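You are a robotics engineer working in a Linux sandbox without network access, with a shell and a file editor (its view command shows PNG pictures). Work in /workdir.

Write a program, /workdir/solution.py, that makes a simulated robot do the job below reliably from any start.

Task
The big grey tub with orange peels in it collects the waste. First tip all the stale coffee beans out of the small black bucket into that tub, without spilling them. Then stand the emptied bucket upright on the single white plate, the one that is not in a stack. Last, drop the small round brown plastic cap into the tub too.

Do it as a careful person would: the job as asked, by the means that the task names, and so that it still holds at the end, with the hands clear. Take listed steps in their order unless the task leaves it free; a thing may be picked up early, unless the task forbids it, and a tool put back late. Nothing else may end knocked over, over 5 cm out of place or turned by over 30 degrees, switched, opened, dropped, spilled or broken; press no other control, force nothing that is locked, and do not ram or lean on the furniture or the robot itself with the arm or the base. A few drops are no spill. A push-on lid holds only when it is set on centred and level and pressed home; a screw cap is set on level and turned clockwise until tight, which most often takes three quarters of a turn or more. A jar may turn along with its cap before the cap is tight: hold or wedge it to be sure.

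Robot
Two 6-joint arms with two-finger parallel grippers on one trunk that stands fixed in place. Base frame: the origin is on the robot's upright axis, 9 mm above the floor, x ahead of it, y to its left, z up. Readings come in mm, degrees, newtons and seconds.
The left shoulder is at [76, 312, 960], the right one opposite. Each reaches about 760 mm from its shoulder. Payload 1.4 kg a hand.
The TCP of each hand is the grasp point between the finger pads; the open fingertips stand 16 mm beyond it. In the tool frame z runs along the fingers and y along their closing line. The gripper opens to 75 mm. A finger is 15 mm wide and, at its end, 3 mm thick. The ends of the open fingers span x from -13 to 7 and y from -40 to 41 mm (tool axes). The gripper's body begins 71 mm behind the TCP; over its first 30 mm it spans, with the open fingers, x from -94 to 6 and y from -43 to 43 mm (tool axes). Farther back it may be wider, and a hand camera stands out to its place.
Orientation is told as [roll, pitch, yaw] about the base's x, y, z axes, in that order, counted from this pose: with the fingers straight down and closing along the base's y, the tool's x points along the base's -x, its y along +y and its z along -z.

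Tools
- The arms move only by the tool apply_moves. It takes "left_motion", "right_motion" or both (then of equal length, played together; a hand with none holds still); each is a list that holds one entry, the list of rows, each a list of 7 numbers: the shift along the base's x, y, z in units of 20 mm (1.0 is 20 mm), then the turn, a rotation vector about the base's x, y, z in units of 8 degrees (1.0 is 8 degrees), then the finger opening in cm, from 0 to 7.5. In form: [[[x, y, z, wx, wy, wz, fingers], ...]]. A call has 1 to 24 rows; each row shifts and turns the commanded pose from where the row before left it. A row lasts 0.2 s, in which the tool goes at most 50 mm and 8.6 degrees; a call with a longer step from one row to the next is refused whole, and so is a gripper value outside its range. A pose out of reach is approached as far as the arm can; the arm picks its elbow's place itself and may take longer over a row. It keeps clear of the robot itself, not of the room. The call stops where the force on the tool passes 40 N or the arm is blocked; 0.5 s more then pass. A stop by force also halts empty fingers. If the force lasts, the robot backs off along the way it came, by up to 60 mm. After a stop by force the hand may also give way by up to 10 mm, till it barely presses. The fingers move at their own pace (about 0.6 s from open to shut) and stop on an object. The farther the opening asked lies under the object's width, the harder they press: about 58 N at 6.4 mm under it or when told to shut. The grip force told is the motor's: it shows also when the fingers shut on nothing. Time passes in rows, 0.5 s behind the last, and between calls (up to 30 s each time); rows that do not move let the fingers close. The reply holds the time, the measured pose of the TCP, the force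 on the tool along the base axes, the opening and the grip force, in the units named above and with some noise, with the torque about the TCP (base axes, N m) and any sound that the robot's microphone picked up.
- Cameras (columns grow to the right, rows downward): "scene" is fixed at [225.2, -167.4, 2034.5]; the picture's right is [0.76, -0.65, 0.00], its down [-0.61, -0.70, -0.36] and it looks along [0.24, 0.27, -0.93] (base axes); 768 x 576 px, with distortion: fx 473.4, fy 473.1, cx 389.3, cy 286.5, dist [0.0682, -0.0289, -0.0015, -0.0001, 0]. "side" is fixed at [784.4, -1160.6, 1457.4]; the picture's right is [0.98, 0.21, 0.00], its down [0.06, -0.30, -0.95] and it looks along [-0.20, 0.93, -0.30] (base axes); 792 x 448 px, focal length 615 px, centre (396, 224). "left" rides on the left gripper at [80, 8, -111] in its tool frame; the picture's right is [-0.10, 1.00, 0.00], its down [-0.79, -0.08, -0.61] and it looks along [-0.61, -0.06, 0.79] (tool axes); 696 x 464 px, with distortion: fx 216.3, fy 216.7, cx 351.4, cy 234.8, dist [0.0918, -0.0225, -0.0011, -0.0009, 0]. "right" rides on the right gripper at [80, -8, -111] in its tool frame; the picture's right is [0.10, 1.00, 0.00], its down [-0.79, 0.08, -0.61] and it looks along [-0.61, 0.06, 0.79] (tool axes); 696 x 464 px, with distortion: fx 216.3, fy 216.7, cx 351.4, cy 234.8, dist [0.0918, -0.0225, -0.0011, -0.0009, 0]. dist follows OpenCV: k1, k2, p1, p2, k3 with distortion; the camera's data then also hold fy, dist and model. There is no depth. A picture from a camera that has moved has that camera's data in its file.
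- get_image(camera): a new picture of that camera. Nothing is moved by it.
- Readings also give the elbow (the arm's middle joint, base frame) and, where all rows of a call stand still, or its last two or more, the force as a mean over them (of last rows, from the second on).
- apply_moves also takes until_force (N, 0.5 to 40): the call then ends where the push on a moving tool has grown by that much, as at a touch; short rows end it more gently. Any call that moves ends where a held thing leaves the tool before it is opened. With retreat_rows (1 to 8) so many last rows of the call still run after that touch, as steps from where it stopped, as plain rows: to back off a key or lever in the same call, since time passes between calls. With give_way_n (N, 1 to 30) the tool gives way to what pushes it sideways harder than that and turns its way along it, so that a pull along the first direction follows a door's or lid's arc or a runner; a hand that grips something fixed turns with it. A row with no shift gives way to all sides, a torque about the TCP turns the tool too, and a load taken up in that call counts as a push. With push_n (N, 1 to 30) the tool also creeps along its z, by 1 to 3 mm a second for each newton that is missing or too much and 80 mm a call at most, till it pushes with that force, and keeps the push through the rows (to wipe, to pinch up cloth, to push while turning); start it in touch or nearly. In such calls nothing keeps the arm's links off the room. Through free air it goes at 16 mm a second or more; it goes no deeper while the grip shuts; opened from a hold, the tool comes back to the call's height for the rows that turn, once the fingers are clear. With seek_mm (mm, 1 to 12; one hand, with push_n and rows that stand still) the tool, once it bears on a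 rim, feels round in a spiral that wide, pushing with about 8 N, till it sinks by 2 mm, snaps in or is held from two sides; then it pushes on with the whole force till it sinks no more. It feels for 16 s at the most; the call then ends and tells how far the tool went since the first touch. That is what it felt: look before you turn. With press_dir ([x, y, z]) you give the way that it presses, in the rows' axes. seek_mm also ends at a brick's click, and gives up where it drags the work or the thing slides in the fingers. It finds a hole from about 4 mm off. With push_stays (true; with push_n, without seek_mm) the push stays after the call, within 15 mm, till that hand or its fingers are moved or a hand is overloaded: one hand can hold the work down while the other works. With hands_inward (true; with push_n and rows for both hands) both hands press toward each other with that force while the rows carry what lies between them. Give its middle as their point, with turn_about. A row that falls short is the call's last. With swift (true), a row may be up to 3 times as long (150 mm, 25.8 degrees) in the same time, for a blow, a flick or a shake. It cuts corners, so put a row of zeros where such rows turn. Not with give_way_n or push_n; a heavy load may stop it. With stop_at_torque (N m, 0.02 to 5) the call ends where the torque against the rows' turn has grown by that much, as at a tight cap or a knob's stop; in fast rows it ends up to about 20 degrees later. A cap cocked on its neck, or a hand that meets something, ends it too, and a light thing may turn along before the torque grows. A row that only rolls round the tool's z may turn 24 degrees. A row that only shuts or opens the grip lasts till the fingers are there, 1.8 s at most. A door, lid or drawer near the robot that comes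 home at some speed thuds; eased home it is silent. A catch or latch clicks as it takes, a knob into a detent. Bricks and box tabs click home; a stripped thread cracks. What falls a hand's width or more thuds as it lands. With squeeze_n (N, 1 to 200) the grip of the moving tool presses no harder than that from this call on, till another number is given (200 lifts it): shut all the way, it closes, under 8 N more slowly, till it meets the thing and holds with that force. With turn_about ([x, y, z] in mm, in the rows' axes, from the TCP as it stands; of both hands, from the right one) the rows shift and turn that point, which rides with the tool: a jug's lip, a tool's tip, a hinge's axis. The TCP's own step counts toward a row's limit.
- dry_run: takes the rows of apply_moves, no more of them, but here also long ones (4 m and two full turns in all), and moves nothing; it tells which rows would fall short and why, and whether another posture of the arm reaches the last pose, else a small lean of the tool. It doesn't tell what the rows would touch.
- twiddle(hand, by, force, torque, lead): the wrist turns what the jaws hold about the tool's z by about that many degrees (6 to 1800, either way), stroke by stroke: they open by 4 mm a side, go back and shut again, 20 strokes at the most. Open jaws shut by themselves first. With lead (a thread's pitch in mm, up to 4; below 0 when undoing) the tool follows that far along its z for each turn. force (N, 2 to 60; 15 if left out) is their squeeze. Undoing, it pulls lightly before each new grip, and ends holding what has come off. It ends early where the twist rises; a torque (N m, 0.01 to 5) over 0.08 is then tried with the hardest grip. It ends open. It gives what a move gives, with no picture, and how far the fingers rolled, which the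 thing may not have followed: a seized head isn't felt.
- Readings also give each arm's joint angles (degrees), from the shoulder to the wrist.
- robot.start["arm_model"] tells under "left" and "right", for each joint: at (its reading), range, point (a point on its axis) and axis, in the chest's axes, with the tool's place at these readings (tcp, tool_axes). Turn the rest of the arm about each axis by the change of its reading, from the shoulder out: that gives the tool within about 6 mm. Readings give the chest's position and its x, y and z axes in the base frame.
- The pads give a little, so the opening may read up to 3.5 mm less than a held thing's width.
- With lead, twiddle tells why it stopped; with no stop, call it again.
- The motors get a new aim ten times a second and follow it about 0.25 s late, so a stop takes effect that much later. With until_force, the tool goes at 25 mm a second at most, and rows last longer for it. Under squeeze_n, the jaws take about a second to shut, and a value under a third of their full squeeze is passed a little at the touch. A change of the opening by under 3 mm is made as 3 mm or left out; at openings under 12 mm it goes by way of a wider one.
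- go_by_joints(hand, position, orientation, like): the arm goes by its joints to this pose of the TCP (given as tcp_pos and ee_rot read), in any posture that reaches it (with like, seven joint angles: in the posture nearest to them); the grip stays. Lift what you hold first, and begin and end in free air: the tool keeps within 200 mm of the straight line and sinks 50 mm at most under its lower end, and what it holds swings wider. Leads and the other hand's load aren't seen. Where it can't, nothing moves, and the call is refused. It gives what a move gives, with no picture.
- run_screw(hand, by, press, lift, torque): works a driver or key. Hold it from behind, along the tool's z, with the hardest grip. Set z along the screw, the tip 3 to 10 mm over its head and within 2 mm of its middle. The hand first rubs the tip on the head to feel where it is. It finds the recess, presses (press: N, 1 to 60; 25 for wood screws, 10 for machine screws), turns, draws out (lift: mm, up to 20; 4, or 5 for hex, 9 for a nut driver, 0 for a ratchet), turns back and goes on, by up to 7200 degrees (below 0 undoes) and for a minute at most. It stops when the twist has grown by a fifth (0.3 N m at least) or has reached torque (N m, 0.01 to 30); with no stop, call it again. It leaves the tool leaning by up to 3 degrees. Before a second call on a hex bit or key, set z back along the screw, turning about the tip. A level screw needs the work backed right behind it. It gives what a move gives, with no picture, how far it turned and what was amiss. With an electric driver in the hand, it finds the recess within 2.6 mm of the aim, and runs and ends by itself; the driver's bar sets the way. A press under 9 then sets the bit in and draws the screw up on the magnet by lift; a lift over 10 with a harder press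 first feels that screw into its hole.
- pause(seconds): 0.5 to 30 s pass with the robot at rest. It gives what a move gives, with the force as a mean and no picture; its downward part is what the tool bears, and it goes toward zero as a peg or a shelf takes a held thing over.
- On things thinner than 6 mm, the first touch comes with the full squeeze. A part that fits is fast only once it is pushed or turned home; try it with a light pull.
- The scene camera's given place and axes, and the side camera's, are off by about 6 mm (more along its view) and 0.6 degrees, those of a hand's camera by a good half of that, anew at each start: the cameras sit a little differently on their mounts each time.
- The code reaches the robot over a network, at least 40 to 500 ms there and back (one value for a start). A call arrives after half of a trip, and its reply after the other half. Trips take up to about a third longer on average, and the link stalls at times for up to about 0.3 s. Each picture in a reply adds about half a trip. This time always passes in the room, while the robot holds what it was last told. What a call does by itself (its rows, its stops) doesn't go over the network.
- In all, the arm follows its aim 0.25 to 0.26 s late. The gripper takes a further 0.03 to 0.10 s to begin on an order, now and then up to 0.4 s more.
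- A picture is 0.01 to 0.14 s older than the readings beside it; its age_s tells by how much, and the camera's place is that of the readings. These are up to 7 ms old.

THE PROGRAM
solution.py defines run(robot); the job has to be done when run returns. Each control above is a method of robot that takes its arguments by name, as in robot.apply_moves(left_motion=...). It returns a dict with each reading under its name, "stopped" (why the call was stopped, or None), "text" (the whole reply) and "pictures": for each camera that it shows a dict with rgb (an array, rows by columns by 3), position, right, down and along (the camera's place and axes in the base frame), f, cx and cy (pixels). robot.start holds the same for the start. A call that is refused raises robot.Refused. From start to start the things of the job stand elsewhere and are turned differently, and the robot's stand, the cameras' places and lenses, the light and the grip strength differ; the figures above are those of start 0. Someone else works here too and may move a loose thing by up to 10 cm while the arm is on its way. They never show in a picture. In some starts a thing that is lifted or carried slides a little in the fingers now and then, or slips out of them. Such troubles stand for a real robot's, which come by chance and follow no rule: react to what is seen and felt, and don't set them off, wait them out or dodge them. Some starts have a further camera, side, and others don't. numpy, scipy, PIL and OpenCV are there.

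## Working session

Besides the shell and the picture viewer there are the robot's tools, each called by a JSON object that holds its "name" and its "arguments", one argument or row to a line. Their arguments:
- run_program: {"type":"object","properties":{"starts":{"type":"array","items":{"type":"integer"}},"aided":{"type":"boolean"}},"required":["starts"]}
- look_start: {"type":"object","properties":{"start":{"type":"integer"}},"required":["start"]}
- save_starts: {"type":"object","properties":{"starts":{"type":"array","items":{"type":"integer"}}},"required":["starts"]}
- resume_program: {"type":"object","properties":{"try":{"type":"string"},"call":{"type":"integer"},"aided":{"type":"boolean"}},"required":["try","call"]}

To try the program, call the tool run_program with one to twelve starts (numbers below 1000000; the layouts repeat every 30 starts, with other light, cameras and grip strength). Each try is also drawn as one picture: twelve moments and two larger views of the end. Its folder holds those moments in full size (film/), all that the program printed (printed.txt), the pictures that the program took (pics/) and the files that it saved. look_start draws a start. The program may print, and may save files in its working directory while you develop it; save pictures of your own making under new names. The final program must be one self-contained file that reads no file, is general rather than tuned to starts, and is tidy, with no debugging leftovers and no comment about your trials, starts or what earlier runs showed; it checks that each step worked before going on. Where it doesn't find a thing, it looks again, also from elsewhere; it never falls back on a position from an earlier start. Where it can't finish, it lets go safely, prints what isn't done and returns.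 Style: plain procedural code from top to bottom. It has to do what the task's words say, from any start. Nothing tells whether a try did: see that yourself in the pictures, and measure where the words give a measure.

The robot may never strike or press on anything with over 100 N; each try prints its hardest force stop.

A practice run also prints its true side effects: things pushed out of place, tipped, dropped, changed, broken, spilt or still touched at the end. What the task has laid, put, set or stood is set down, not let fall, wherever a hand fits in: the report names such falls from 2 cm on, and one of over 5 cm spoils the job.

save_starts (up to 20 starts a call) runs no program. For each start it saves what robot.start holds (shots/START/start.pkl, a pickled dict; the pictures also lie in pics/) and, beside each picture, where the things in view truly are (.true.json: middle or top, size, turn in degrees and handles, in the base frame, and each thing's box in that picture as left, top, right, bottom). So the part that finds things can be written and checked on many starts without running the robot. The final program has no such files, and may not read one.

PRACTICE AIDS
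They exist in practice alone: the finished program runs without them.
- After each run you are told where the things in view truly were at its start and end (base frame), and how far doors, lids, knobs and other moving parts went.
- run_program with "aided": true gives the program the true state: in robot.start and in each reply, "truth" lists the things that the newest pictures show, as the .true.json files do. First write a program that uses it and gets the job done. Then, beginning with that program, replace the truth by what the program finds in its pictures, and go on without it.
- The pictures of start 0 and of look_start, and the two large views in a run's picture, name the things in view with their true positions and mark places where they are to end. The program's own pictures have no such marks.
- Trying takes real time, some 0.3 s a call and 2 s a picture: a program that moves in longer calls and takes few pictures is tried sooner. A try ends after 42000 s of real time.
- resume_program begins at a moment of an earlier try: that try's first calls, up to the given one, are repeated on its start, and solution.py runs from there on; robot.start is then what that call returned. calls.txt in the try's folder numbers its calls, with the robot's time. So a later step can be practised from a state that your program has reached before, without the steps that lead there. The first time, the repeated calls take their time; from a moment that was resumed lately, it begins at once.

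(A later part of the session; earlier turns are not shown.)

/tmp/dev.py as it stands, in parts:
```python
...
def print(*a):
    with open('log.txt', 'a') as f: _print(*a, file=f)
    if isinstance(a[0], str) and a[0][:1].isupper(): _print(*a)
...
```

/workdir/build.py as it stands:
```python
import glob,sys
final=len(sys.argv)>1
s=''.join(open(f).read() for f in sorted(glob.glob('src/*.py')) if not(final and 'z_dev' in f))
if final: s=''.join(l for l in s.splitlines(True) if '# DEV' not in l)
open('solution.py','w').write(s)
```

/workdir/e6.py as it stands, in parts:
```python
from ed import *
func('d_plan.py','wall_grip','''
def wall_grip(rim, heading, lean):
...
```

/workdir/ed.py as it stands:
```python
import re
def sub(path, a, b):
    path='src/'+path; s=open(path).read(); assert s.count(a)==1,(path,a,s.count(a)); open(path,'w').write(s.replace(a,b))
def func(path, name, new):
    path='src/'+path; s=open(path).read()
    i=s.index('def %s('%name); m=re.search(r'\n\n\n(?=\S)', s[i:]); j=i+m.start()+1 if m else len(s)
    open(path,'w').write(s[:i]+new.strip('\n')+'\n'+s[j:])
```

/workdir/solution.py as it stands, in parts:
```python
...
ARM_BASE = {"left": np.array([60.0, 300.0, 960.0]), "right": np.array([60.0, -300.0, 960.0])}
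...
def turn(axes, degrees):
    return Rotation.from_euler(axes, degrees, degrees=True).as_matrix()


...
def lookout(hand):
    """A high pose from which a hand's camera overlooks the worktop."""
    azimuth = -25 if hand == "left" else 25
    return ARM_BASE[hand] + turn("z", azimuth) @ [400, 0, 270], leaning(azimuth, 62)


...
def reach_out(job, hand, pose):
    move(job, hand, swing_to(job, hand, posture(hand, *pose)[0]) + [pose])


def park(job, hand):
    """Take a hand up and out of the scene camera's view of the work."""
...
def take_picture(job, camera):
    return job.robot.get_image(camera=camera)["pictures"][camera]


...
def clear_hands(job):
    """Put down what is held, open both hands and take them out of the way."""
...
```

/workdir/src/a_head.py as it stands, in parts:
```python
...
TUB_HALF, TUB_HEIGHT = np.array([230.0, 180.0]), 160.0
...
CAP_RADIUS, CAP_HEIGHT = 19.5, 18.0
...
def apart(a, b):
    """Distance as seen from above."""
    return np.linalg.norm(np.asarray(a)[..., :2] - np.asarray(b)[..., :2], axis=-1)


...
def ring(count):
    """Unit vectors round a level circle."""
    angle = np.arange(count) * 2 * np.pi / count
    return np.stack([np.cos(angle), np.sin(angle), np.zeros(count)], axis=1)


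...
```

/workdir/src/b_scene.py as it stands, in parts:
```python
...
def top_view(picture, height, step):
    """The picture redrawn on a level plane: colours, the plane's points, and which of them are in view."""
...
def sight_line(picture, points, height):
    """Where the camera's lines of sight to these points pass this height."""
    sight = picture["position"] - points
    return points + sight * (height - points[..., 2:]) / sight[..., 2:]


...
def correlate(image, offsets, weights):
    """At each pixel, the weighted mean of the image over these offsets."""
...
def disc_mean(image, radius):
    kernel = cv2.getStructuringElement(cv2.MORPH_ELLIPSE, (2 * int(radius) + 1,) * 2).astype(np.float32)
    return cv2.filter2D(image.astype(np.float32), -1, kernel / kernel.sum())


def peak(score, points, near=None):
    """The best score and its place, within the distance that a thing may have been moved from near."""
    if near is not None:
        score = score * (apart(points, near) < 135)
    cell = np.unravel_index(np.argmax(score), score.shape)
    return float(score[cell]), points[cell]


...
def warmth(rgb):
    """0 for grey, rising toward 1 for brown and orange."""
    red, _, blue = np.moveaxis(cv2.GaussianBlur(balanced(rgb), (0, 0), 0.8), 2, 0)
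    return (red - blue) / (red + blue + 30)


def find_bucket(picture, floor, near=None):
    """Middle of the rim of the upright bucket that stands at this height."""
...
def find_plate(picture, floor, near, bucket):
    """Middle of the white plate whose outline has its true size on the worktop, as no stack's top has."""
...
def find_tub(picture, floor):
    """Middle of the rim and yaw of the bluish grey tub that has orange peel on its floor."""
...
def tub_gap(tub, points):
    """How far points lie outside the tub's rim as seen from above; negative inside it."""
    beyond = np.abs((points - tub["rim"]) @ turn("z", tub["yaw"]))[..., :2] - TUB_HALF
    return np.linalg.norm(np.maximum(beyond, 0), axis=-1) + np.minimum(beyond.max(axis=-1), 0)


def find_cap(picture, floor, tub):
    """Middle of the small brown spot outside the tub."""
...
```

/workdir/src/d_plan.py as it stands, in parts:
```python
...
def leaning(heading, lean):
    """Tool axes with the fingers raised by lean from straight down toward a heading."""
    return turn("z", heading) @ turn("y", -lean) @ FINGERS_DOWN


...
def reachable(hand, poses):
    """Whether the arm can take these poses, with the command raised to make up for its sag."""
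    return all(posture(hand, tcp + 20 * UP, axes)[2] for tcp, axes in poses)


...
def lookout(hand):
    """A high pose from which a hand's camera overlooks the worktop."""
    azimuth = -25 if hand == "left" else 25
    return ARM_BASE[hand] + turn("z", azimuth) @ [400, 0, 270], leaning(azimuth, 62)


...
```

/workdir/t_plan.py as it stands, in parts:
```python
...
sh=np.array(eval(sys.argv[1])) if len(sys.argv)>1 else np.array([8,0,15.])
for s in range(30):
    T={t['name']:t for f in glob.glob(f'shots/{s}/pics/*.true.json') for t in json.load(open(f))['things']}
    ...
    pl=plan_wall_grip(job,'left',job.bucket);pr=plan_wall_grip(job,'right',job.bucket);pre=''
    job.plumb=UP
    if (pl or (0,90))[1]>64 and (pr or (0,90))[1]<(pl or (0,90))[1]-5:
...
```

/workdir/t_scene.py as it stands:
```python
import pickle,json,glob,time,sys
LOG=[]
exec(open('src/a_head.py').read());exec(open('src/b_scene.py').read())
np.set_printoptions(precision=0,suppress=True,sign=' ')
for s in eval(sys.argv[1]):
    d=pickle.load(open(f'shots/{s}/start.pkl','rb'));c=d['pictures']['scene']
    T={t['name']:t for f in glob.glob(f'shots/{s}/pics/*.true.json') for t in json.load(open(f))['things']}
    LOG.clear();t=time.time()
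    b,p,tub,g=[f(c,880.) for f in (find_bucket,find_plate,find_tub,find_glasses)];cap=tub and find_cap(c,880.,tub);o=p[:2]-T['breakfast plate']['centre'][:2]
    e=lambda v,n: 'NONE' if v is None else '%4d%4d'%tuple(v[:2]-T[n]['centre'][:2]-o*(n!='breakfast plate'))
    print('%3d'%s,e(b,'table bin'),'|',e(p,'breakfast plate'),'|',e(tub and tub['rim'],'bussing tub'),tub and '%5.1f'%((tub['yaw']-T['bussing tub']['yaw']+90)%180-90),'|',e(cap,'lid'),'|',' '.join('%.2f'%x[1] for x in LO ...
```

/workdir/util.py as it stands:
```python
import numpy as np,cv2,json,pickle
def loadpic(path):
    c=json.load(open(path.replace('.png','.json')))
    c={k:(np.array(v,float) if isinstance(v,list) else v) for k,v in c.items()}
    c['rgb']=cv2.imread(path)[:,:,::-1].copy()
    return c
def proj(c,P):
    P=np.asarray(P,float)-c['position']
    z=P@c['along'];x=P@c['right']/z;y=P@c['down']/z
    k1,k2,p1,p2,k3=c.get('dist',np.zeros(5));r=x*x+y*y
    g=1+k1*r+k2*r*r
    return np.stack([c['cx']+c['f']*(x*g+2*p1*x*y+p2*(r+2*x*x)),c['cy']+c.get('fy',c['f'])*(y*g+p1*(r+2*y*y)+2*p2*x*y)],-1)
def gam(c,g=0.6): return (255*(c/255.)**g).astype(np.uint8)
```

```bash
cd /workdir && sed -i 's/for f in (find_bucket,find_plate,/for f in (find_bucket,lambda c,z:find_plate(c,z,None,None),/' t_scene.py && python3 t_scene.py "range(200,240)"
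```

```text
200   -1   5 |    3 -14 |   -5  11   0.0 |   -5   4 | 0.80 0.80 0.81 0.29 0.06 803 [ 168.  168.] 3.3s
201    4   2 |   -5   3 |    5   8   0.5 |    2   4 | 0.76 0.71 0.68 0.20 0.07 335 [  56.  148.] 3.3s
202    4   0 |   -1 -13 |    5   4  -0.5 |    0   2 | 0.81 0.67 0.79 0.32 0.03 949 [ 184.  168.] 3.3s
203    3  -2 |    6   3 |    6  -2   1.0 |    5  -1 | 0.86 0.85 0.71 0.28 0.06 753 [ 160.  160.] 3.3s
204    1  -4 |    1  25 |    0  -2  -1.0 |    0  -2 | 0.91 0.64 0.74 0.28 0.04 209 [ 144.  128.] 3.3s
205   -1  -4 |   -6   6 |    3  -7   0.5 |   -1  -4 | 0.86 0.73 0.72 0.28 0.06 459 [ 136.  148.] 3.4s
206   -2  -2 |    7  -6 |    2  -4  -1.0 |   -3  -1 | 0.67 0.49 0.62 0.22 0.05 383 [  60.  144.] 4.3s
207    0   4 |   -5  -4 |   -2   5   0.0 |   -2   1 | 0.81 0.77 0.63 0.31 0.05 750 [ 168.  156.] 3.5s
208    4   1 |   -1  -3 |    1   3  -0.5 |    1   0 | 0.85 0.80 0.68 0.30 0.04 834 [ 172.  164.] 3.4s
209    5   2 |    1  -9 |    5   8   0.0 |    1   3 | 0.79 0.76 0.81 0.27 0.03 527 [ 164.  152.] 3.2s
210    1  -4 |   -6   7 |    6  -4   1.0 |    2  -2 | 0.72 0.80 0.56 0.17 0.06 384 [  40.  176.] 4.3s
211    4   0 |    6   0 |    3   4   0.0 |    1   1 | 0.83 0.85 0.72 0.32 0.05 1062 [ 188.  156.] 3.4s
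212    4  -4 |   -2  -2 |    5   1  -0.5 |    2   1 | 0.79 0.76 0.71 0.24 0.05 930 [ 148.  180.] 3.3s
213    3   2 |    5  -3 |    2   8  -1.0 |   -2   2 | 0.85 0.77 0.80 0.27 0.06 702 [ 156.  160.] 3.3s
214    3   0 |   -6   1 |    3   3  -0.5 |    1   1 | 0.78 0.76 0.75 0.27 0.05 1251 [ 172.  196.] 3.4s
215    0  -2 |    0   1 |   -1  -5   0.5 |   -1  -1 | 0.84 0.85 0.65 0.24 0.07 472 [ 148.  148.] 3.4s
216    3  -1 |   -9  -3 |   12  -4   0.5 |    3   0 | 0.82 0.91 0.69 0.31 0.03 1023 [ 176.  160.] 3.6s
217    3   0 |  -17  17 |    2   5  -0.5 |    0   0 | 0.85 0.67 0.82 0.32 0.05 674 [ 152.  152.] 3.4s
218    4   4 |   -6  -2 |    4  10   0.0 |   -2   3 | 0.79 0.75 0.81 0.31 0.04 841 [ 164.  156.] 3.3s
219    2   1 |    1   0 |    4   0  -1.0 |    0  -1 | 0.83 0.67 0.75 0.30 0.06 799 [ 168.  156.] 3.2s
220   -5   1 |   -8  -1 |   -4   2   0.0 |   -7  -1 | 0.78 0.52 0.79 0.28 0.06 551 [ 144.  152.] 3.3s
221   -3   1 |   15   0 |   -9   8   1.0 |   -7   1 | 0.84 0.77 0.78 0.31 0.04 567 [ 160.  148.] 3.6s
222    0   2 |   10   0 |   -1   7  -0.5 |   -5   1 | 0.80 0.73 0.77 0.32 0.04 1233 [ 200.  168.] 3.3s
223   -1  -7 |    3   6 |    3  -4  -0.5 |    0   0 | 0.69 0.81 0.59 0.14 0.06 317 [  40.  144.] 3.5s
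224    0  -3 |   12  15 |    2  -2  -1.0 |    0   0 | 0.74 0.79 0.73 0.22 0.06 365 [ 128.  140.] 3.3s
225    0   5 |   15   0 |    0  11   0.5 |   -4   6 | 0.78 0.76 0.74 0.33 0.05 1093 [ 188.  164.] 3.2s
226   -1   3 |   -4   1 |   -1   3   0.5 |   -3   1 | 0.87 0.78 0.78 0.31 0.04 807 [ 168.  156.] 3.6s
227    0   1 |    7  -3 |   -2   6   0.0 |   -2   1 | 0.82 0.83 0.82 0.29 0.04 699 [ 164.  152.] 3.2s
228   -3   0 |   14 -17 |   -5  10  -0.5 |   -2   6 | 0.81 0.70 0.70 0.27 0.06 817 [ 168.  160.] 3.4s
229    2   7 |   12 -18 |    2  11   0.5 |    0   4 | 0.82 0.77 0.80 0.31 0.05 721 [ 168.  156.] 3.1s
230    1   1 |   11   0 |   -1   3   0.0 |   -3   0 | 0.85 0.76 0.78 0.31 0.04 961 [ 180.  160.] 3.3s
231    2   2 |    5 -11 |    1   4   0.5 |    0   2 | 0.84 0.78 0.72 0.22 0.04 397 [ 108.  152.] 3.3s
232   -1  -6 |    4  23 |    3  -8   1.0 |    0  -4 | 0.76 0.87 0.75 0.32 0.05 1177 [ 192.  176.] 3.3s
233   -1   2 |    8   5 |   -2   2   1.0 |   -1   1 | 0.81 0.84 0.76 0.30 0.06 741 [ 164.  164.] 3.3s
234    1  -5 |   -5   4 |    4  -4  -1.0 |   -2  -4 | 0.86 0.63 0.81 0.30 0.03 933 [ 168.  172.] 3.4s
235   -1  -4 |   -4  12 |    4  -4   0.5 |   -3  -4 | 0.92 0.81 0.71 0.32 0.04 1074 [ 188.  148.] 3.5s
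236    0   0 |   -3   0 |   -3   5  -1.0 |   -5  -1 | 0.79 0.51 0.80 0.28 0.04 1194 [ 168.  184.] 3.3s
237   -2   2 |   11   0 |   -6   4   1.5 |   -4   1 | 0.84 0.79 0.61 0.31 0.05 902 [ 172.  160.] 3.3s
238    2   1 |    0   5 |    2   6  -0.5 |    1   2 | 0.64 0.70 0.69 0.23 0.06 56 [  32.  104.] 3.5s
239    3   0 |    5  -1 |    4   3   0.0 |   -1   1 | 0.81 0.85 0.77 0.30 0.05 890 [ 168.  160.] 3.2s
```

```bash
cd /workdir && python3 -c "
import cv2,numpy as np
I=[cv2.resize(cv2.imread(f'shots/{s}/pics/000_scene.png'),(680,510)) for s in (223,210,238,206)]
cv2.imwrite('v/a.jpg',np.vstack([np.hstack(I[:2]),np.hstack(I[2:])]))"
```

```text
(no output)
```

View /workdir/v/a.jpg

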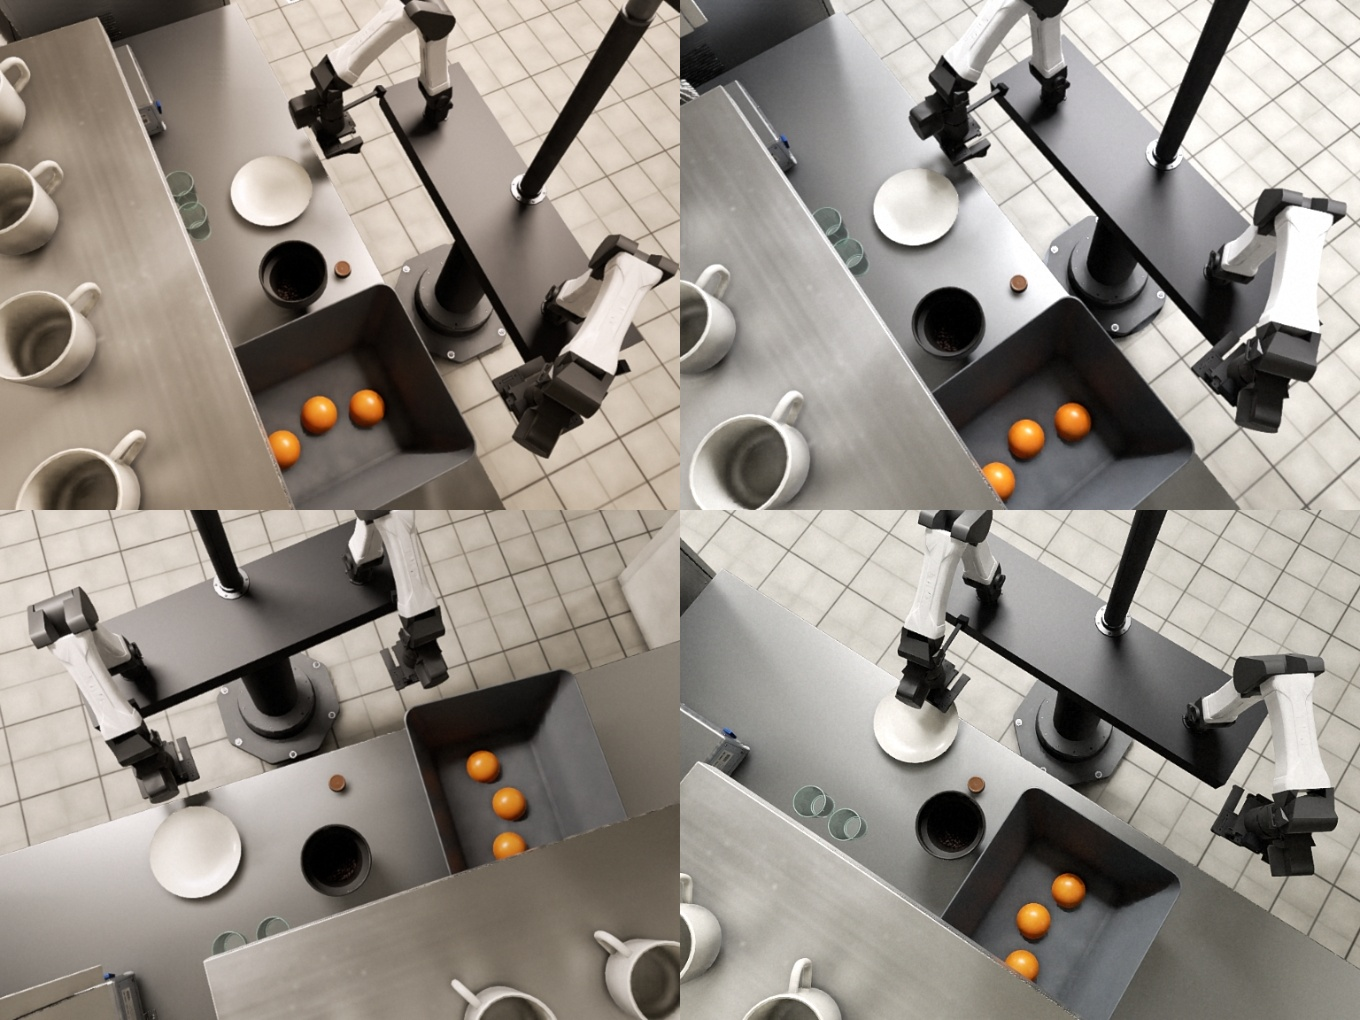

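```bash
cd /workdir && cat > t_cap.py <<'EOF'
import pickle,json,glob,time,sys
from util import *
LOG=[]
exec(open('src/a_head.py').read());exec(open('src/b_scene.py').read())
from multiprocessing import Pool
def scores(picture,tub):
    floor=880.
    rgb, points, seen = top_view(picture, floor + 0.7 * CAP_HEIGHT, 2.0)
    warm = warmth(rgb) * seen * (tub_gap(tub, sight_line(picture, points, floor + TUB_HEIGHT)) > 0)
    R=lambda w:correlate(w, ring(60)[:, :2] * (CAP_RADIUS + 10) / 2.0, np.ones(60))
    out=[]
    for S in (disc_mean(warm, CAP_RADIUS / 2.0) - 1.5*R(np.abs(warm)), disc_mean(warm, CAP_RADIUS / 2.0) - 1.5*R(np.maximum(warm,0)), disc_mean(warm, CAP_RADIUS / 2.0) - 2*R(np.maximum(warm,0))):
        s,p=peak(S,points);out+=[s,peak(S*(apart(points,p)>50),points)[0]]
    return out
def one(f):
    cv2.setNumThreads(1)
    c=loadpic(f);return scores(c,find_tub(c,880.))
P=Pool(4)
A=np.array(P.map(one,glob.glob('shots/*/pics/000_scene.png')))
B=np.array(P.map(one,[sorted(glob.glob(d+'/pics/*_scene.png'))[-1] for d in glob.glob('runs/01[268]*')]))
np.set_printoptions(precision=2,suppress=True)
for i in (0,2,4): print(np.sort(A[:,i])[:6],np.sort(A[:,i+1])[-4:],np.sort(B[:,i])[-4:])
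EOF
python3 t_cap.py
cat > t_side.py <<'EOF'
import pickle,json,glob,time,sys
from util import *
LOG=[]
exec(open('src/a_head.py').read());exec(open('src/b_scene.py').read())
from multiprocessing import Pool
def one(s):
    cv2.setNumThreads(1)
    d=pickle.load(open(f'shots/{s}/start.pkl','rb'));c=d['pictures']['side']
    T={t['name']:t for f in glob.glob(f'shots/{s}/pics/*.true.json') for t in json.load(open(f))['things']}
    t=T['bussing tub'];tub0=dict(rim=np.array([*t['centre'][:2],1040.]),yaw=t['yaw'])
    LOG.clear()
    b=find_bucket(c,880.);p=find_plate(c,880.,None,None);cap=find_cap(c,880.,tub0);tub=find_tub(c,880.)
    e=lambda v,n: '   -' if v is None else '%4d'%apart(v,T[n]['centre'])
    return s,e(b,'table bin'),e(p,'breakfast plate'),e(cap,'lid'),e(tub and tub['rim'],'bussing tub'),' '.join('%.2f'%x[1] for x in LOG)
for r in Pool(4).map(one,range(200,230)): print(*r)
EOF
python3 t_side.py
```

```text
[0.14 0.15 0.16 0.17 0.19 0.2 ] [0.07 0.07 0.07 0.08] [0.06 0.07 0.08 0.09]
[0.2  0.21 0.21 0.22 0.24 0.24] [0.07 0.07 0.08 0.08] [0.06 0.07 0.08 0.09]
[0.2  0.21 0.21 0.22 0.24 0.24] [0.05 0.05 0.06 0.08] [0.05 0.06 0.06 0.06]
200   47   28   12    - 0.72 0.66 0.18 0.09
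201  202    1   19    - 0.48 0.81 0.21 0.07
202   29   14    9    - 0.65 0.69 0.18 0.06
203    -    2   16    - 0.36 0.78 0.20 0.03
204   85   11   21    - 0.44 0.85 0.18 0.02
205   11   10   10    - 0.53 0.86 0.25 0.03
206    -    4    4    - 0.39 0.68 0.22 0.02
207  850    2   13    - 0.49 0.87 0.19 0.05
208  762    7    9    - 0.51 0.78 0.19 0.04
209   37   14   36    - 0.68 0.59 0.27 0.05
210  250   18   45    - 0.45 0.96 0.18 0.04
211  158    8    3    - 0.41 0.76 0.17 0.06
212  627    0   13    - 0.46 0.77 0.17 0.04
213   49   31   12    - 0.69 0.62 0.23 0.09
214  373   19   11    - 0.53 0.68 0.18 0.02
215    -   13  448   32 0.38 0.92 0.24 0.20 0.56
216   15    4    5    - 0.55 0.66 0.19 0.02
217    -    5    9    - 0.39 0.84 0.18 0.05
218   35   27   19    - 0.48 0.65 0.21 0.04
219   13    8   13    - 0.48 0.74 0.17 0.05
220    -    5   16    - 0.38 0.78 0.20 0.02
221  507   13   17    - 0.44 0.74 0.20 0.07
222   34   26   35    - 0.44 0.71 0.15 0.02
223   53  550   18    - 0.73 0.59 0.20 0.05
224  177    3   17    - 0.48 0.88 0.18 0.03
225  409    5   14    - 0.44 0.85 0.21 0.05
226    -    5   30    - 0.37 0.69 0.24 0.08
227  223   11   28    - 0.48 0.96 0.17 0.02
228   82    9    7    - 0.45 0.68 0.17 0.04
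229  387    4   14    - 0.47 0.87 0.18 0.08
```

```bash
cd /workdir && python3 - <<'EOF'
from ed import *
func('b_scene.py','find_cap','''
def find_cap(picture, floor, tub):
    """Middle of the small brown spot outside the tub."""
    rgb, points, seen = top_view(picture, floor + 0.7 * CAP_HEIGHT, 2.0)
    warm = warmth(rgb) * seen * (tub_gap(tub, sight_line(picture, points, floor + TUB_HEIGHT)) > 0)
    around = correlate(np.maximum(warm, 0), ring(60)[:, :2] * (CAP_RADIUS + 10) / 2.0, np.ones(60))
    score, place = peak(disc_mean(warm, CAP_RADIUS / 2.0) - 2 * around, points)
    LOG.append(("cap", score))  # DEV
    return place if score > 0.12 else None
''')
EOF
python3 build.py; cat >> solution.py <<'EOF'
def take_stock(job):
    clear_hands(job)
    for h in ARM_BASE:
        reach_out(job,h,lookout(h)); take_picture(job,h); park(job,h)
    raise SystemError("probe only")
EOF
```

```text
(no output)
```

{"name": "run_program", "arguments": {
  "starts": [202,209,223,238],
  "aided": true
}}

```text
start 202: the program crashed; ended at 30 s after 9 calls; force stops 0; side effects: none; picture: runs/021_start202/film.png
truly, at the start (base frame, mm): table bin middle [565.0, -1.0, 947.0], turned 173.0 degrees; bussing tub middle [655.0, 266.0, 968.0], turned 173.0 degrees; breakfast plate middle [457.0, -199.0, 900.0], turned 64.0 degrees; lid middle [443.0, -1.0, 897.0], turned 83.0 degrees; clean bench third drawer middle [545.0, -98.0, 755.0], slid to 0.0 (shut 0.0, open 350.0); juice glass middle [674.0, -288.0, 932.0], turned 83.0 degrees; water-spotted glass middle [664.0, -377.0, 932.0], turned 83.0 degrees; squeezed orange peel middle [562.0, 287.0, 907.0], turned -107.0 degrees
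truly, at the end (base frame, mm): table bin middle [565.0, -1.0, 947.0], turned 173.0 degrees; bussing tub middle [655.0, 266.0, 968.0], turned 173.0 degrees; breakfast plate middle [457.0, -199.0, 900.0], turned 64.0 degrees; lid middle [443.0, -1.0, 897.0], turned 83.0 degrees; glass polisher switch middle [610.0, -619.0, 947.0], turned to -11.0 degrees (shut -11.0, open 11.0)
truly, parts that move: clean bench third drawer slides from 0 (shut) to 350 (open) mm: 0 at the start, 0 to 0 on the way, 0 at the end; glass polisher switch turns from -11 (shut) to 11 (open) degrees: -11 at the start, -11 to -11 on the way, -11 at the end
Traceback (most recent call last):
  File "solution.py", line 1016, in run
    while (stock := take_stock(job)) is not None:
                    ~~~~~~~~~~^^^^^
  File "solution.py", line 1073, in take_stock
    raise SystemError("probe only")
SystemError: probe only

start 209: the program crashed; ended at 33 s after 10 calls; force stops 0; side effects: none; picture: runs/021_start209/film.png
truly, at the start (base frame, mm): table bin middle [694.0, 87.0, 948.0], turned 86.0 degrees; bussing tub middle [752.0, 393.0, 969.0], turned 177.0 degrees; breakfast plate middle [599.0, -235.0, 901.0], turned 42.0 degrees; lid middle [506.0, 96.0, 898.0], turned 83.0 degrees; clean bench fourth drawer middle [608.0, -464.0, 757.0], slid to 0.0 (shut 0.0, open 350.0); squeezed orange peel middle [657.0, 408.0, 908.0], turned -103.0 degrees; glass polisher switch middle [737.0, -439.0, 949.0], turned to -11.0 degrees (shut -11.0, open 11.0); water-spotted glass middle [790.0, -198.0, 934.0], turned 83.0 degrees; clean bench third drawer middle [672.0, 82.0, 757.0], slid to 0.0 (shut 0.0, open 350.0); juice glass middle [801.0, -108.0, 934.0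], turned 83.0 degrees; squeezed orange peel middle [750.0, 373.0, 908.0], turned -143.0 degrees
truly, at the end (base frame, mm): table bin middle [694.0, 87.0, 948.0], turned 86.0 degrees; bussing tub middle [752.0, 393.0, 969.0], turned 177.0 degrees; breakfast plate middle [599.0, -235.0, 901.0], turned 42.0 degrees; lid middle [506.0, 96.0, 898.0], turned 83.0 degrees; dishwasher switch middle [359.0, -873.0, 1214.0], turned to -11.0 degrees (shut -11.0, open 11.0)
truly, parts that move: clean bench fourth drawer slides from 0 (shut) to 350 (open) mm: 0 at the start, 0 to 0 on the way, 0 at the end; glass polisher switch turns from -11 (shut) to 11 (open) degrees: -11 at the start, -11 to -11 on the way, -11 at the end; clean bench third drawer slides from 0 (shut) to 350 (open) mm: 0 at the start, 0 to 0 on the way, 0 at the end; dishwasher switch turns from -11 (shut) to 11 (open) degrees: -11 at the start, -11 to -11 on the way, -11 at the end
Traceback (most recent call last):
  File "solution.py", line 1016, in run
    while (stock := take_stock(job)) is not None:
                    ~~~~~~~~~~^^^^^
  File "solution.py", line 1073, in take_stock
    raise SystemError("probe only")
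SystemError: probe only

start 223: the program crashed; ended at 32 s after 9 calls; force stops 0; side effects: none; picture: runs/021_start223/film.png
truly, at the start (base frame, mm): table bin middle [586.0, 31.0, 947.0], turned 98.0 degrees; bussing tub middle [644.0, 324.0, 968.0], turned -178.0 degrees; breakfast plate middle [551.0, -226.0, 900.0], turned -16.0 degrees; lid middle [473.0, 28.0, 897.0], turned 92.0 degrees; squeezed orange peel middle [549.0, 331.0, 907.0], turned -98.0 degrees; clean bench third drawer middle [588.0, -25.0, 756.0], slid to 0.0 (shut 0.0, open 350.0); clean bench fourth drawer middle [605.0, -575.0, 756.0], slid to 0.0 (shut 0.0, open 350.0); clean bench second drawer middle [571.0, 525.0, 756.0], slid to 0.0 (shut 0.0, open 350.0); water-spotted glass middle [746.0, -284.0, 933.0], turned 92.0 degrees; squeezed orange peel middle [645.0, 304.0, 907.0], turned -138.0 degrees; juice glass middle [743.0, -194.0, 933.0], turned 92.0 degrees
truly, at the end (base frame, mm): table bin middle [586.0, 31.0, 947.0], turned 98.0 degrees; bussing tub middle [644.0, 324.0, 968.0], turned -178.0 degrees; breakfast plate middle [551.0, -226.0, 900.0], turned -16.0 degrees; lid middle [473.0, 28.0, 897.0], turned 92.0 degrees; squeezed orange peel middle [549.0, 331.0, 907.0], turned -98.0 degrees
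truly, parts that move: clean bench third drawer slides from 0 (shut) to 350 (open) mm: 0 at the start, 0 to 0 on the way, 0 at the end; clean bench fourth drawer slides from 0 (shut) to 350 (open) mm: 0 at the start, 0 to 0 on the way, 0 at the end; clean bench second drawer slides from 0 (shut) to 350 (open) mm: 0 at the start, 0 to 0 on the way, 0 at the end
Traceback (most recent call last):
  File "solution.py", line 1016, in run
    while (stock := take_stock(job)) is not None:
                    ~~~~~~~~~~^^^^^
  File "solution.py", line 1073, in take_stock
    raise SystemError("probe only")
SystemError: probe only

start 238: the program crashed; ended at 31 s after 10 calls; force stops 0; side effects: none; picture: runs/021_start238/film.png
truly, at the start (base frame, mm): table bin middle [684.0, -48.0, 948.0], turned -77.0 degrees; bussing tub middle [726.0, 333.0, 969.0], turned -10.0 degrees; breakfast plate middle [536.0, -315.0, 900.0], turned 77.0 degrees; lid middle [527.0, 25.0, 898.0], turned 83.0 degrees; squeezed orange peel middle [630.0, 339.0, 907.0], turned -10.0 degrees; clean bench fourth drawer middle [570.0, -575.0, 756.0], slid to 0.0 (shut 0.0, open 350.0); squeezed orange peel middle [729.0, 352.0, 907.0], turned 30.0 degrees; clean bench third drawer middle [634.0, -29.0, 756.0], slid to 0.0 (shut 0.0, open 350.0); water-spotted glass middle [752.0, -309.0, 933.0], turned 83.0 degrees
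truly, at the end (base frame, mm): table bin middle [684.0, -48.0, 948.0], turned -77.0 degrees; bussing tub middle [726.0, 333.0, 969.0], turned -10.0 degrees; breakfast plate middle [536.0, -315.0, 900.0], turned 77.0 degrees; lid middle [527.0, 25.0, 898.0], turned 83.0 degrees
truly, parts that move: clean bench fourth drawer slides from 0 (shut) to 350 (open) mm: 0 at the start, 0 to 0 on the way, 0 at the end; clean bench third drawer slides from 0 (shut) to 350 (open) mm: 0 at the start, 0 to 0 on the way, 0 at the end
Traceback (most recent call last):
  File "solution.py", line 1016, in run
    while (stock := take_stock(job)) is not None:
                    ~~~~~~~~~~^^^^^
  File "solution.py", line 1073, in take_stock
    raise SystemError("probe only")
SystemError: probe only
```

```bash
cd /workdir && python3 build.py && cat > t_look.py <<'EOF'
import pickle,json,glob,time,sys
from util import *
LOG=[]
exec(open('src/a_head.py').read());exec(open('src/b_scene.py').read())
I=[]
for d in sorted(glob.glob('runs/%s*'%sys.argv[1])):
  s=d.split('start')[1]
  for f in sorted(glob.glob(d+'/pics/*t.png'))[2:]:
    c=loadpic(f);I.append(cv2.resize(gam(c['rgb'][::-1,::-1,::-1],.7),(390,260)))
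    T={t['name']:t for f in glob.glob(f'shots/{s}/pics/*.true.json') for t in json.load(open(f))['things']}
    t=T['bussing tub'];tub0=dict(rim=np.array([*t['centre'][:2],1040.]),yaw=t['yaw'])
    LOG.clear()
    b=find_bucket(c,880.);p=find_plate(c,880.,None,None);cap=find_cap(c,880.,tub0);tub=find_tub(c,880.)
    e=lambda v,n: '   -' if v is None else '%4d'%apart(v,T[n]['centre'])
    print(s,f[-9:],e(b,'table bin'),e(p,'breakfast plate'),e(cap,'lid'),e(tub and tub['rim'],'bussing tub'),' '.join('%.2f'%x[1] for x in LOG))
cv2.imwrite('v/a.jpg',np.vstack([np.hstack(I[0::2]),np.hstack(I[1::2])]))
EOF
python3 t_look.py 021
sed -i 's/for s in range(30):/for s in list(range(30,40))+list(range(200,240)):/; s/job.plumb=UP/job.plumb=dict.fromkeys(ARM_BASE,UP)/' t_plan.py; python3 t_plan.py | cut -c1-190; rm -f log.txt
```

```text
202 _left.png    1  186    -    - 0.63 0.31 0.02
202 right.png   39  544    -    - 0.42 0.31 0.01
209 _left.png   71  117    -    - 0.51 0.45 0.02
209 right.png    -  535    -    - 0.34 0.47 0.01
223 _left.png  187  198    -    - 0.50 0.44 0.03
223 right.png    -  440    -    - 0.32 0.32 0.01
238 _left.png  137   99    -    - 0.52 0.42 0.03
238 right.png    4    -    -    - 0.74 0.29 0.01
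30  L -28 54 ->R 50 [-47. -37.] plate 0 tip [-14, -14, 29, 29, 29, 29] -67 True [0, 0, 17] cap left -32 20 [  0.   0. -85.] 0.1
31  L -25 57 ->R 54 [-65. -45.] plate 0 tip [29, 29, 29, 29, 29, 29] -67 True [0, 0, 26] cap left -12 25 [  0.   0. -85.] 0.1
32 69 pre R50 [-42.   4.] L -40 60 ->R 45 [0. 0.] plate 0 tip [-89, -89, -14, 29, 29, 29] -69 True [0, 0, 35] cap left -40 35 [  0.   0. -70.] 0.2
33  L -25 60 ->R 50 [-95. -58.] plate 0 tip [-29, -29, 29, 29, 29, 29] -67 True [0, 0, 35] cap left -29 25 [  0.   0. -85.] 0.1
34  L -40 54 ->R 45 [0. 0.] plate 0 tip [-29, -29, 29, 29, 29, 29] -67 True [0, 0, 26] cap left -41 25 [  0.   0. -85.] 0.0
35  L -44 54 ->R 50 [-5.  2.] plate 0 tip [14, 0, 29, 29, 29, 29] -20 True [0, 0, 26] cap left -33 25 [ 39.   7. -85.] 0.1
36  L -41 57 ->R 50 [-48. -18.] plate 0 tip [-29, -29, 29, 29, 29, 29] -67 True [0, 0, 26] cap left -33 25 [  0.   0. -85.] 0.1
37  L -25 63 ->R 50 [-13. -11.] plate 0 tip [29, 29, 29, 29, 29, 29] -61 True [0, 0, 35] cap left -27 25 [  0.   0. -85.] 0.1
38 66 pre R50 [-40.  -7.] L -51 60 ->R 45 [0. 0.] plate 0 tip [-74, -74, 0, 29, 29, 29] -68 True [0, 0, 26] cap left -42 40 [  0.   0. -70.] 0.2
39  L -50 54 ->R 45 [0. 0.] plate 0 tip [-59, -59, 14, 29, 29, 29] -67 True [0, 0, 26] cap left -41 30 [  0.   0. -85.] 0.1
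200 69 pre R57 [-88.   2.] L -39 54 ->R 45 [0. 0.] plate 0 tip [-59, -59, 14, 29, 29, 29] -67 True [0, 0, 17] cap left -40 30 [  0.   0. -85.] 0.1
201  L -27 54 ->R 50 [-53. -38.] plate 0 tip [0, 0, 29, 29, 29, 29] -67 True [0, 0, 17] cap left -33 20 [  0.   0. -85.] 0.0
202  L -35 54 ->R 50 [-4. -8.] plate 0 tip [-44, -44, 29, 29, 29, 29] -67 True [0, 0, 8] cap left -37 25 [  0.   0. -85.] 0.1
203  L -29 54 ->R 50 [-78. -76.] plate 0 tip [-14, -14, 29, 29, 29, 29] -67 True [0, 0, 0] cap left -21 20 [  0.   0. -85.] 0.1
204  L -40 54 ->R 50 [-38. -15.] plate 0 tip [-14, -14, 29, 29, 29, 29] -67 True [0, 0, 26] cap left -30 25 [  0.   0. -85.] 0.0
205  L -40 66 ->R 50 [-71. -41.] plate 0 tip [14, 14, 29, 29, 29, 29] -61 True [0, 0, 26] cap left -16 30 [  0.   0. -85.] 0.1
206  L -25 60 ->R 50 [-12. -17.] plate 0 tip [-59, -59, 14, 29, 29, 29] -70 True [0, 0, 26] cap left -38 35 [  0.   0. -85.] 0.1
207  L -55 54 ->R 45 [0. 0.] plate 0 tip [29, 29, 29, 29, 29, 29] -68 True [0, 0, 26] cap left -48 30 [  0.   0. -85.] 0.0
208  L -47 54 ->R 50 [0. 0.] plate 0 tip [-14, -14, 29, 29, 29, 29] -68 True [0, 0, 35] cap left -34 20 [  0.   0. -85.] 0.0
209  L -33 66 ->R 50 [-132.  -59.] plate 0 tip [-148, -148, -74, -14, 0, -14] -25 True [0, 0, 26] cap left -24 25 [  0.   0. -10.] 0.5
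210  L -28 54 ->R 50 [-47. -37.] plate 0 tip [-14, -14, 29, 29, 29, 29] -67 True [0, 0, 17] cap left -32 20 [  0.   0. -85.] 0.1
211  L -25 57 ->R 54 [-65. -45.] plate 0 tip [29, 29, 29, 29, 29, 29] -67 True [0, 0, 26] cap left -12 25 [  0.   0. -85.] 0.1
212 69 pre R50 [-42.   4.] L -40 60 ->R 45 [0. 0.] plate 0 tip [-89, -89, -14, 29, 29, 29] -69 True [0, 0, 35] cap left -40 35 [  0.   0. -70.] 0.2
213  L -25 60 ->R 50 [-95. -58.] plate 0 tip [-29, -29, 29, 29, 29, 29] -67 True [0, 0, 35] cap left -29 25 [  0.   0. -85.] 0.1
214  L -40 54 ->R 45 [0. 0.] plate 0 tip [-29, -29, 29, 29, 29, 29] -67 True [0, 0, 26] cap left -41 25 [  0.   0. -85.] 0.1
215  L -44 54 ->R 50 [-5.  2.] plate 0 tip [14, 0, 29, 29, 29, 29] -20 True [0, 0, 26] cap left -33 25 [ 39.   7. -85.] 0.1
216  L -41 57 ->R 50 [-48. -18.] plate 0 tip [-29, -29, 29, 29, 29, 29] -67 True [0, 0, 26] cap left -33 25 [  0.   0. -85.] 0.1
217  L -25 63 ->R 50 [-28. -11.] plate 0 tip [29, 29, 29, 29, 29, 29] -61 True [0, 0, 35] cap left -27 25 [  0.   0. -85.] 0.1
218 66 pre R50 [-40.  -7.] L -51 60 ->R 45 [0. 0.] plate 0 tip [-74, -74, 0, 29, 29, 29] -68 True [0, 0, 26] cap left -42 40 [  0.   0. -70.] 0.2
219  L -50 54 ->R 45 [0. 0.] plate 0 tip [-59, -59, 14, 29, 29, 29] -67 True [0, 0, 26] cap left -41 30 [  0.   0. -85.] 0.1
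220  L -24 57 ->R 50 [ -5. -12.] plate 0 tip [29, 29, 29, 29, 29, 29] -69 True [0, 0, 26] cap left -8 30 [  0.   0. -85.] 0.1
221  L -37 54 ->R 50 [0. 0.] plate 0 tip [0, 0, 29, 29, 29, 29] -59 True [0, 0, 26] cap left -43 25 [  0.   0. -85.] 0.0
222  L -38 63 ->R 50 [0. 0.] plate 0 tip [-14, -14, 29, 29, 29, 29] -61 True [0, 0, 26] cap left -39 30 [  0.   0. -85.] 0.1
223  L -31 54 ->R 50 [-19. -11.] plate 0 tip [-29, -29, 29, 29, 29, 29] -67 True [0, 0, 8] cap left -32 25 [  0.   0. -85.] 0.1
224  L -30 54 ->R 45 [-2. -8.] plate 0 tip [29, 29, 29, 29, 29, 29] -18 True [0, 0, 17] cap left -16 30 [ 40.  -1. -85.] 0.1
225  L -45 60 ->R 50 [-21.  -4.] plate 0 tip [-44, -59, 14, 29, 29, 29] -67 True [0, 0, 35] cap left -33 25 [  0.   0. -85.] 0.1
226 72 pre R45 [-69.   4.] L -36 60 ->R 45 [0. 0.] plate 0 tip [0, 0, 29, 29, 29, 29] -57 True [0, 0, 26] cap left -32 35 [  0.   0. -85.] 0.1
227  L -39 54 ->R 50 [-46. -21.] plate 0 tip [-59, -59, 14, 29, 29, 29] -67 True [0, 0, 17] cap left -30 25 [  0.   0. -85.] 0.1
228  L -47 57 ->R 50 [0. 0.] plate 0 tip [14, 0, 29, 29, 29, 29] -69 True [0, 0, 26] cap left -22 30 [  0.   0. -85.] 0.0
229 69 pre R50 [-60.   4.] L -54 57 ->R 45 [0. 0.] plate 0 tip [14, 14, 29, 29, 29, 29] -67 True [0, 0, 35] cap left -45 35 [  0.   0. -85.] 0.1
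230 69 pre R57 [-88.   2.] L -39 54 ->R 45 [0. 0.] plate 0 tip [-59, -59, 14, 29, 29, 29] -67 True [0, 0, 17] cap left -40 30 [  0.   0. -85.] 0.1
231  L -27 54 ->R 50 [-53. -38.] plate 0 tip [0, 0, 29, 29, 29, 29] -67 True [0, 0, 17] cap left -33 20 [  0.   0. -85.] 0.0
232 72 pre R66 [-34.  -8.] L -43 63 ->R 54 [-12. -30.] plate 0 tip [-149, -149, -74, -14, 0, -14] -22 True [0, 0, 26] cap left -32 40 [  0.   0. -10.] 0.5
233  L -29 54 ->R 50 [-78. -76.] plate 0 tip [-14, -14, 29, 29, 29, 29] -67 True [0, 0, 0] cap left -21 20 [  0.   0. -85.] 0.1
234  L -39 63 ->R 50 [0. 0.] plate 0 tip [-14, -14, 29, 29, 29, 29] -68 True [0, 0, 35] cap left -25 35 [  0.   0. -85.] 0.1
235  L -40 66 ->R 50 [-71. -41.] plate 0 tip [14, 14, 29, 29, 29, 29] -61 True [0, 0, 26] cap left -16 30 [  0.   0. -85.] 0.1
236  L -25 60 ->R 50 [-12. -17.] plate 0 tip [-59, -59, 14, 29, 29, 29] -70 True [0, 0, 26] cap left -38 35 [  0.   0. -85.] 0.1
237  L -55 54 ->R 45 [0. 0.] plate 0 tip [29, 29, 29, 29, 29, 29] -68 True [0, 0, 26] cap left -48 30 [  0.   0. -85.] 0.0
238 None pre R66 [-154.  -22.] L -52 54 ->R 45 [0. 0.] plate 0 tip [-119, -119, -44, 14, 29, 14] -62 True [0, 0, 8] cap left -30 35 [  0.   0. -25.] 0.4
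239  L -33 66 ->R 50 [-132.  -59.] plate 0 tip [-148, -148, -74, -14, 0, -14] -25 True [0, 0, 26] cap left -24 25 [  0.   0. -10.] 0.5
```

View /workdir/v/a.jpg

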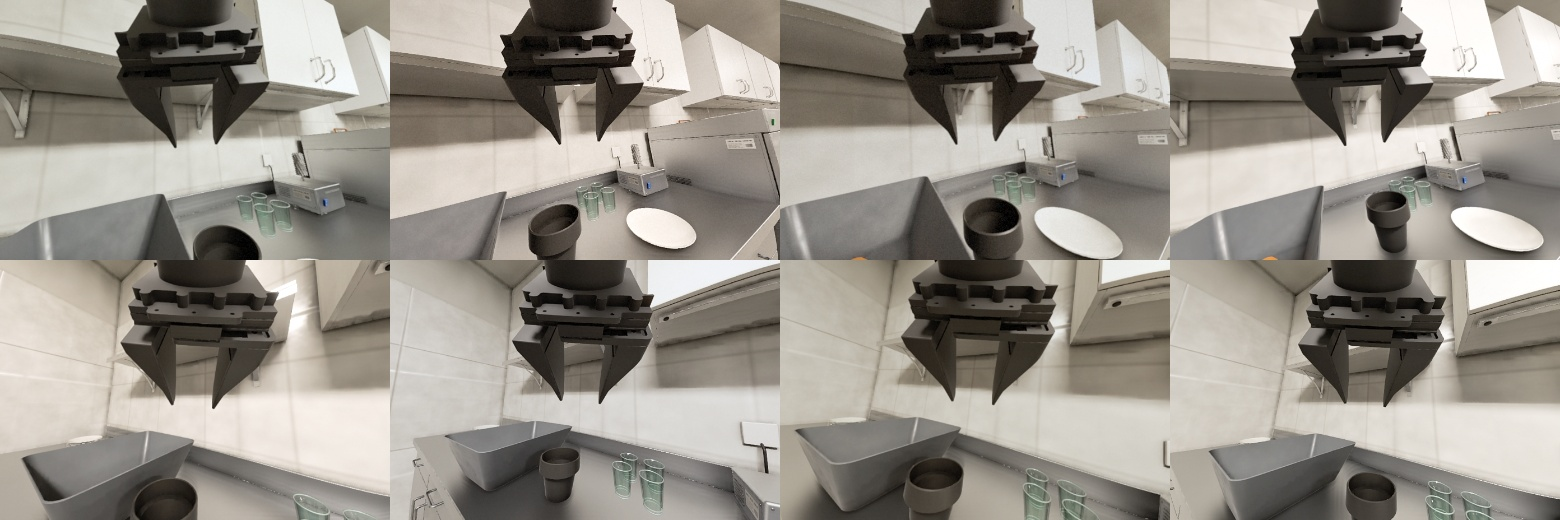

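```bash
cd /workdir && python3 - <<'EOF'
LOG=[]
for f in 'a_head b_scene c_hand d_plan'.split(): exec(open(f'src/{f}.py').read())
for lean in (10,15,20,25,30,35,40):
    o=[]
    for r in (280,320,360,400,440,480):
        zs=[z for z in range(60,330,10) if reachable('left',[(ARM_BASE['left']+[r,0,z],leaning(0,lean))])]
        if zs:
            c=np.array([r,0,960+max(zs)])+leaning(0,lean)@[80,0,-111]; o.append('r%d z%d cam(%d,%d)'%(r,960+max(zs),c[0],c[2]))
    print(lean,*o,sep=' | ')
EOF
```

```text
10
15 | r280 z1040 cam(173,1126) | r320 z1030 cam(213,1116) | r360 z1020 cam(253,1106)
20 | r280 z1060 cam(166,1136) | r320 z1060 cam(206,1136) | r360 z1050 cam(246,1126) | r400 z1040 cam(286,1116)
25 | r280 z1080 cam(160,1146) | r320 z1080 cam(200,1146) | r360 z1080 cam(240,1146) | r400 z1070 cam(280,1136) | r440 z1050 cam(320,1116) | r480 z1020 cam(360,1086)
30 | r280 z1110 cam(155,1166) | r320 z1110 cam(195,1166) | r360 z1110 cam(235,1166) | r400 z1090 cam(275,1146) | r440 z1080 cam(315,1136) | r480 z1050 cam(355,1106)
35 | r280 z1130 cam(150,1175) | r320 z1140 cam(190,1185) | r360 z1130 cam(230,1175) | r400 z1120 cam(270,1165) | r440 z1110 cam(310,1155) | r480 z1080 cam(350,1125)
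40 | r280 z1160 cam(147,1193) | r320 z1160 cam(187,1193) | r360 z1160 cam(227,1193) | r400 z1150 cam(267,1183) | r440 z1130 cam(307,1163) | r480 z1100 cam(347,1133)
```

```bash
cd /workdir && python3 - <<'EOF'
from ed import *
sub('d_plan.py','turn("z", azimuth) @ [400, 0, 270], leaning(azimuth, 62)','turn("z", azimuth) @ [350, 0, 150], leaning(azimuth, 30)')
sub('d_plan.py','azimuth = -25 if hand == "left" else 25','azimuth = -15 if hand == "left" else 10')
EOF
python3 build.py; cat >> solution.py <<'EOF'
def take_stock(job):
    clear_hands(job)
    for h in ARM_BASE:
        reach_out(job,h,lookout(h)); take_picture(job,h); park(job,h)
    raise SystemExit(1)
EOF
```

```text
(no output)
```

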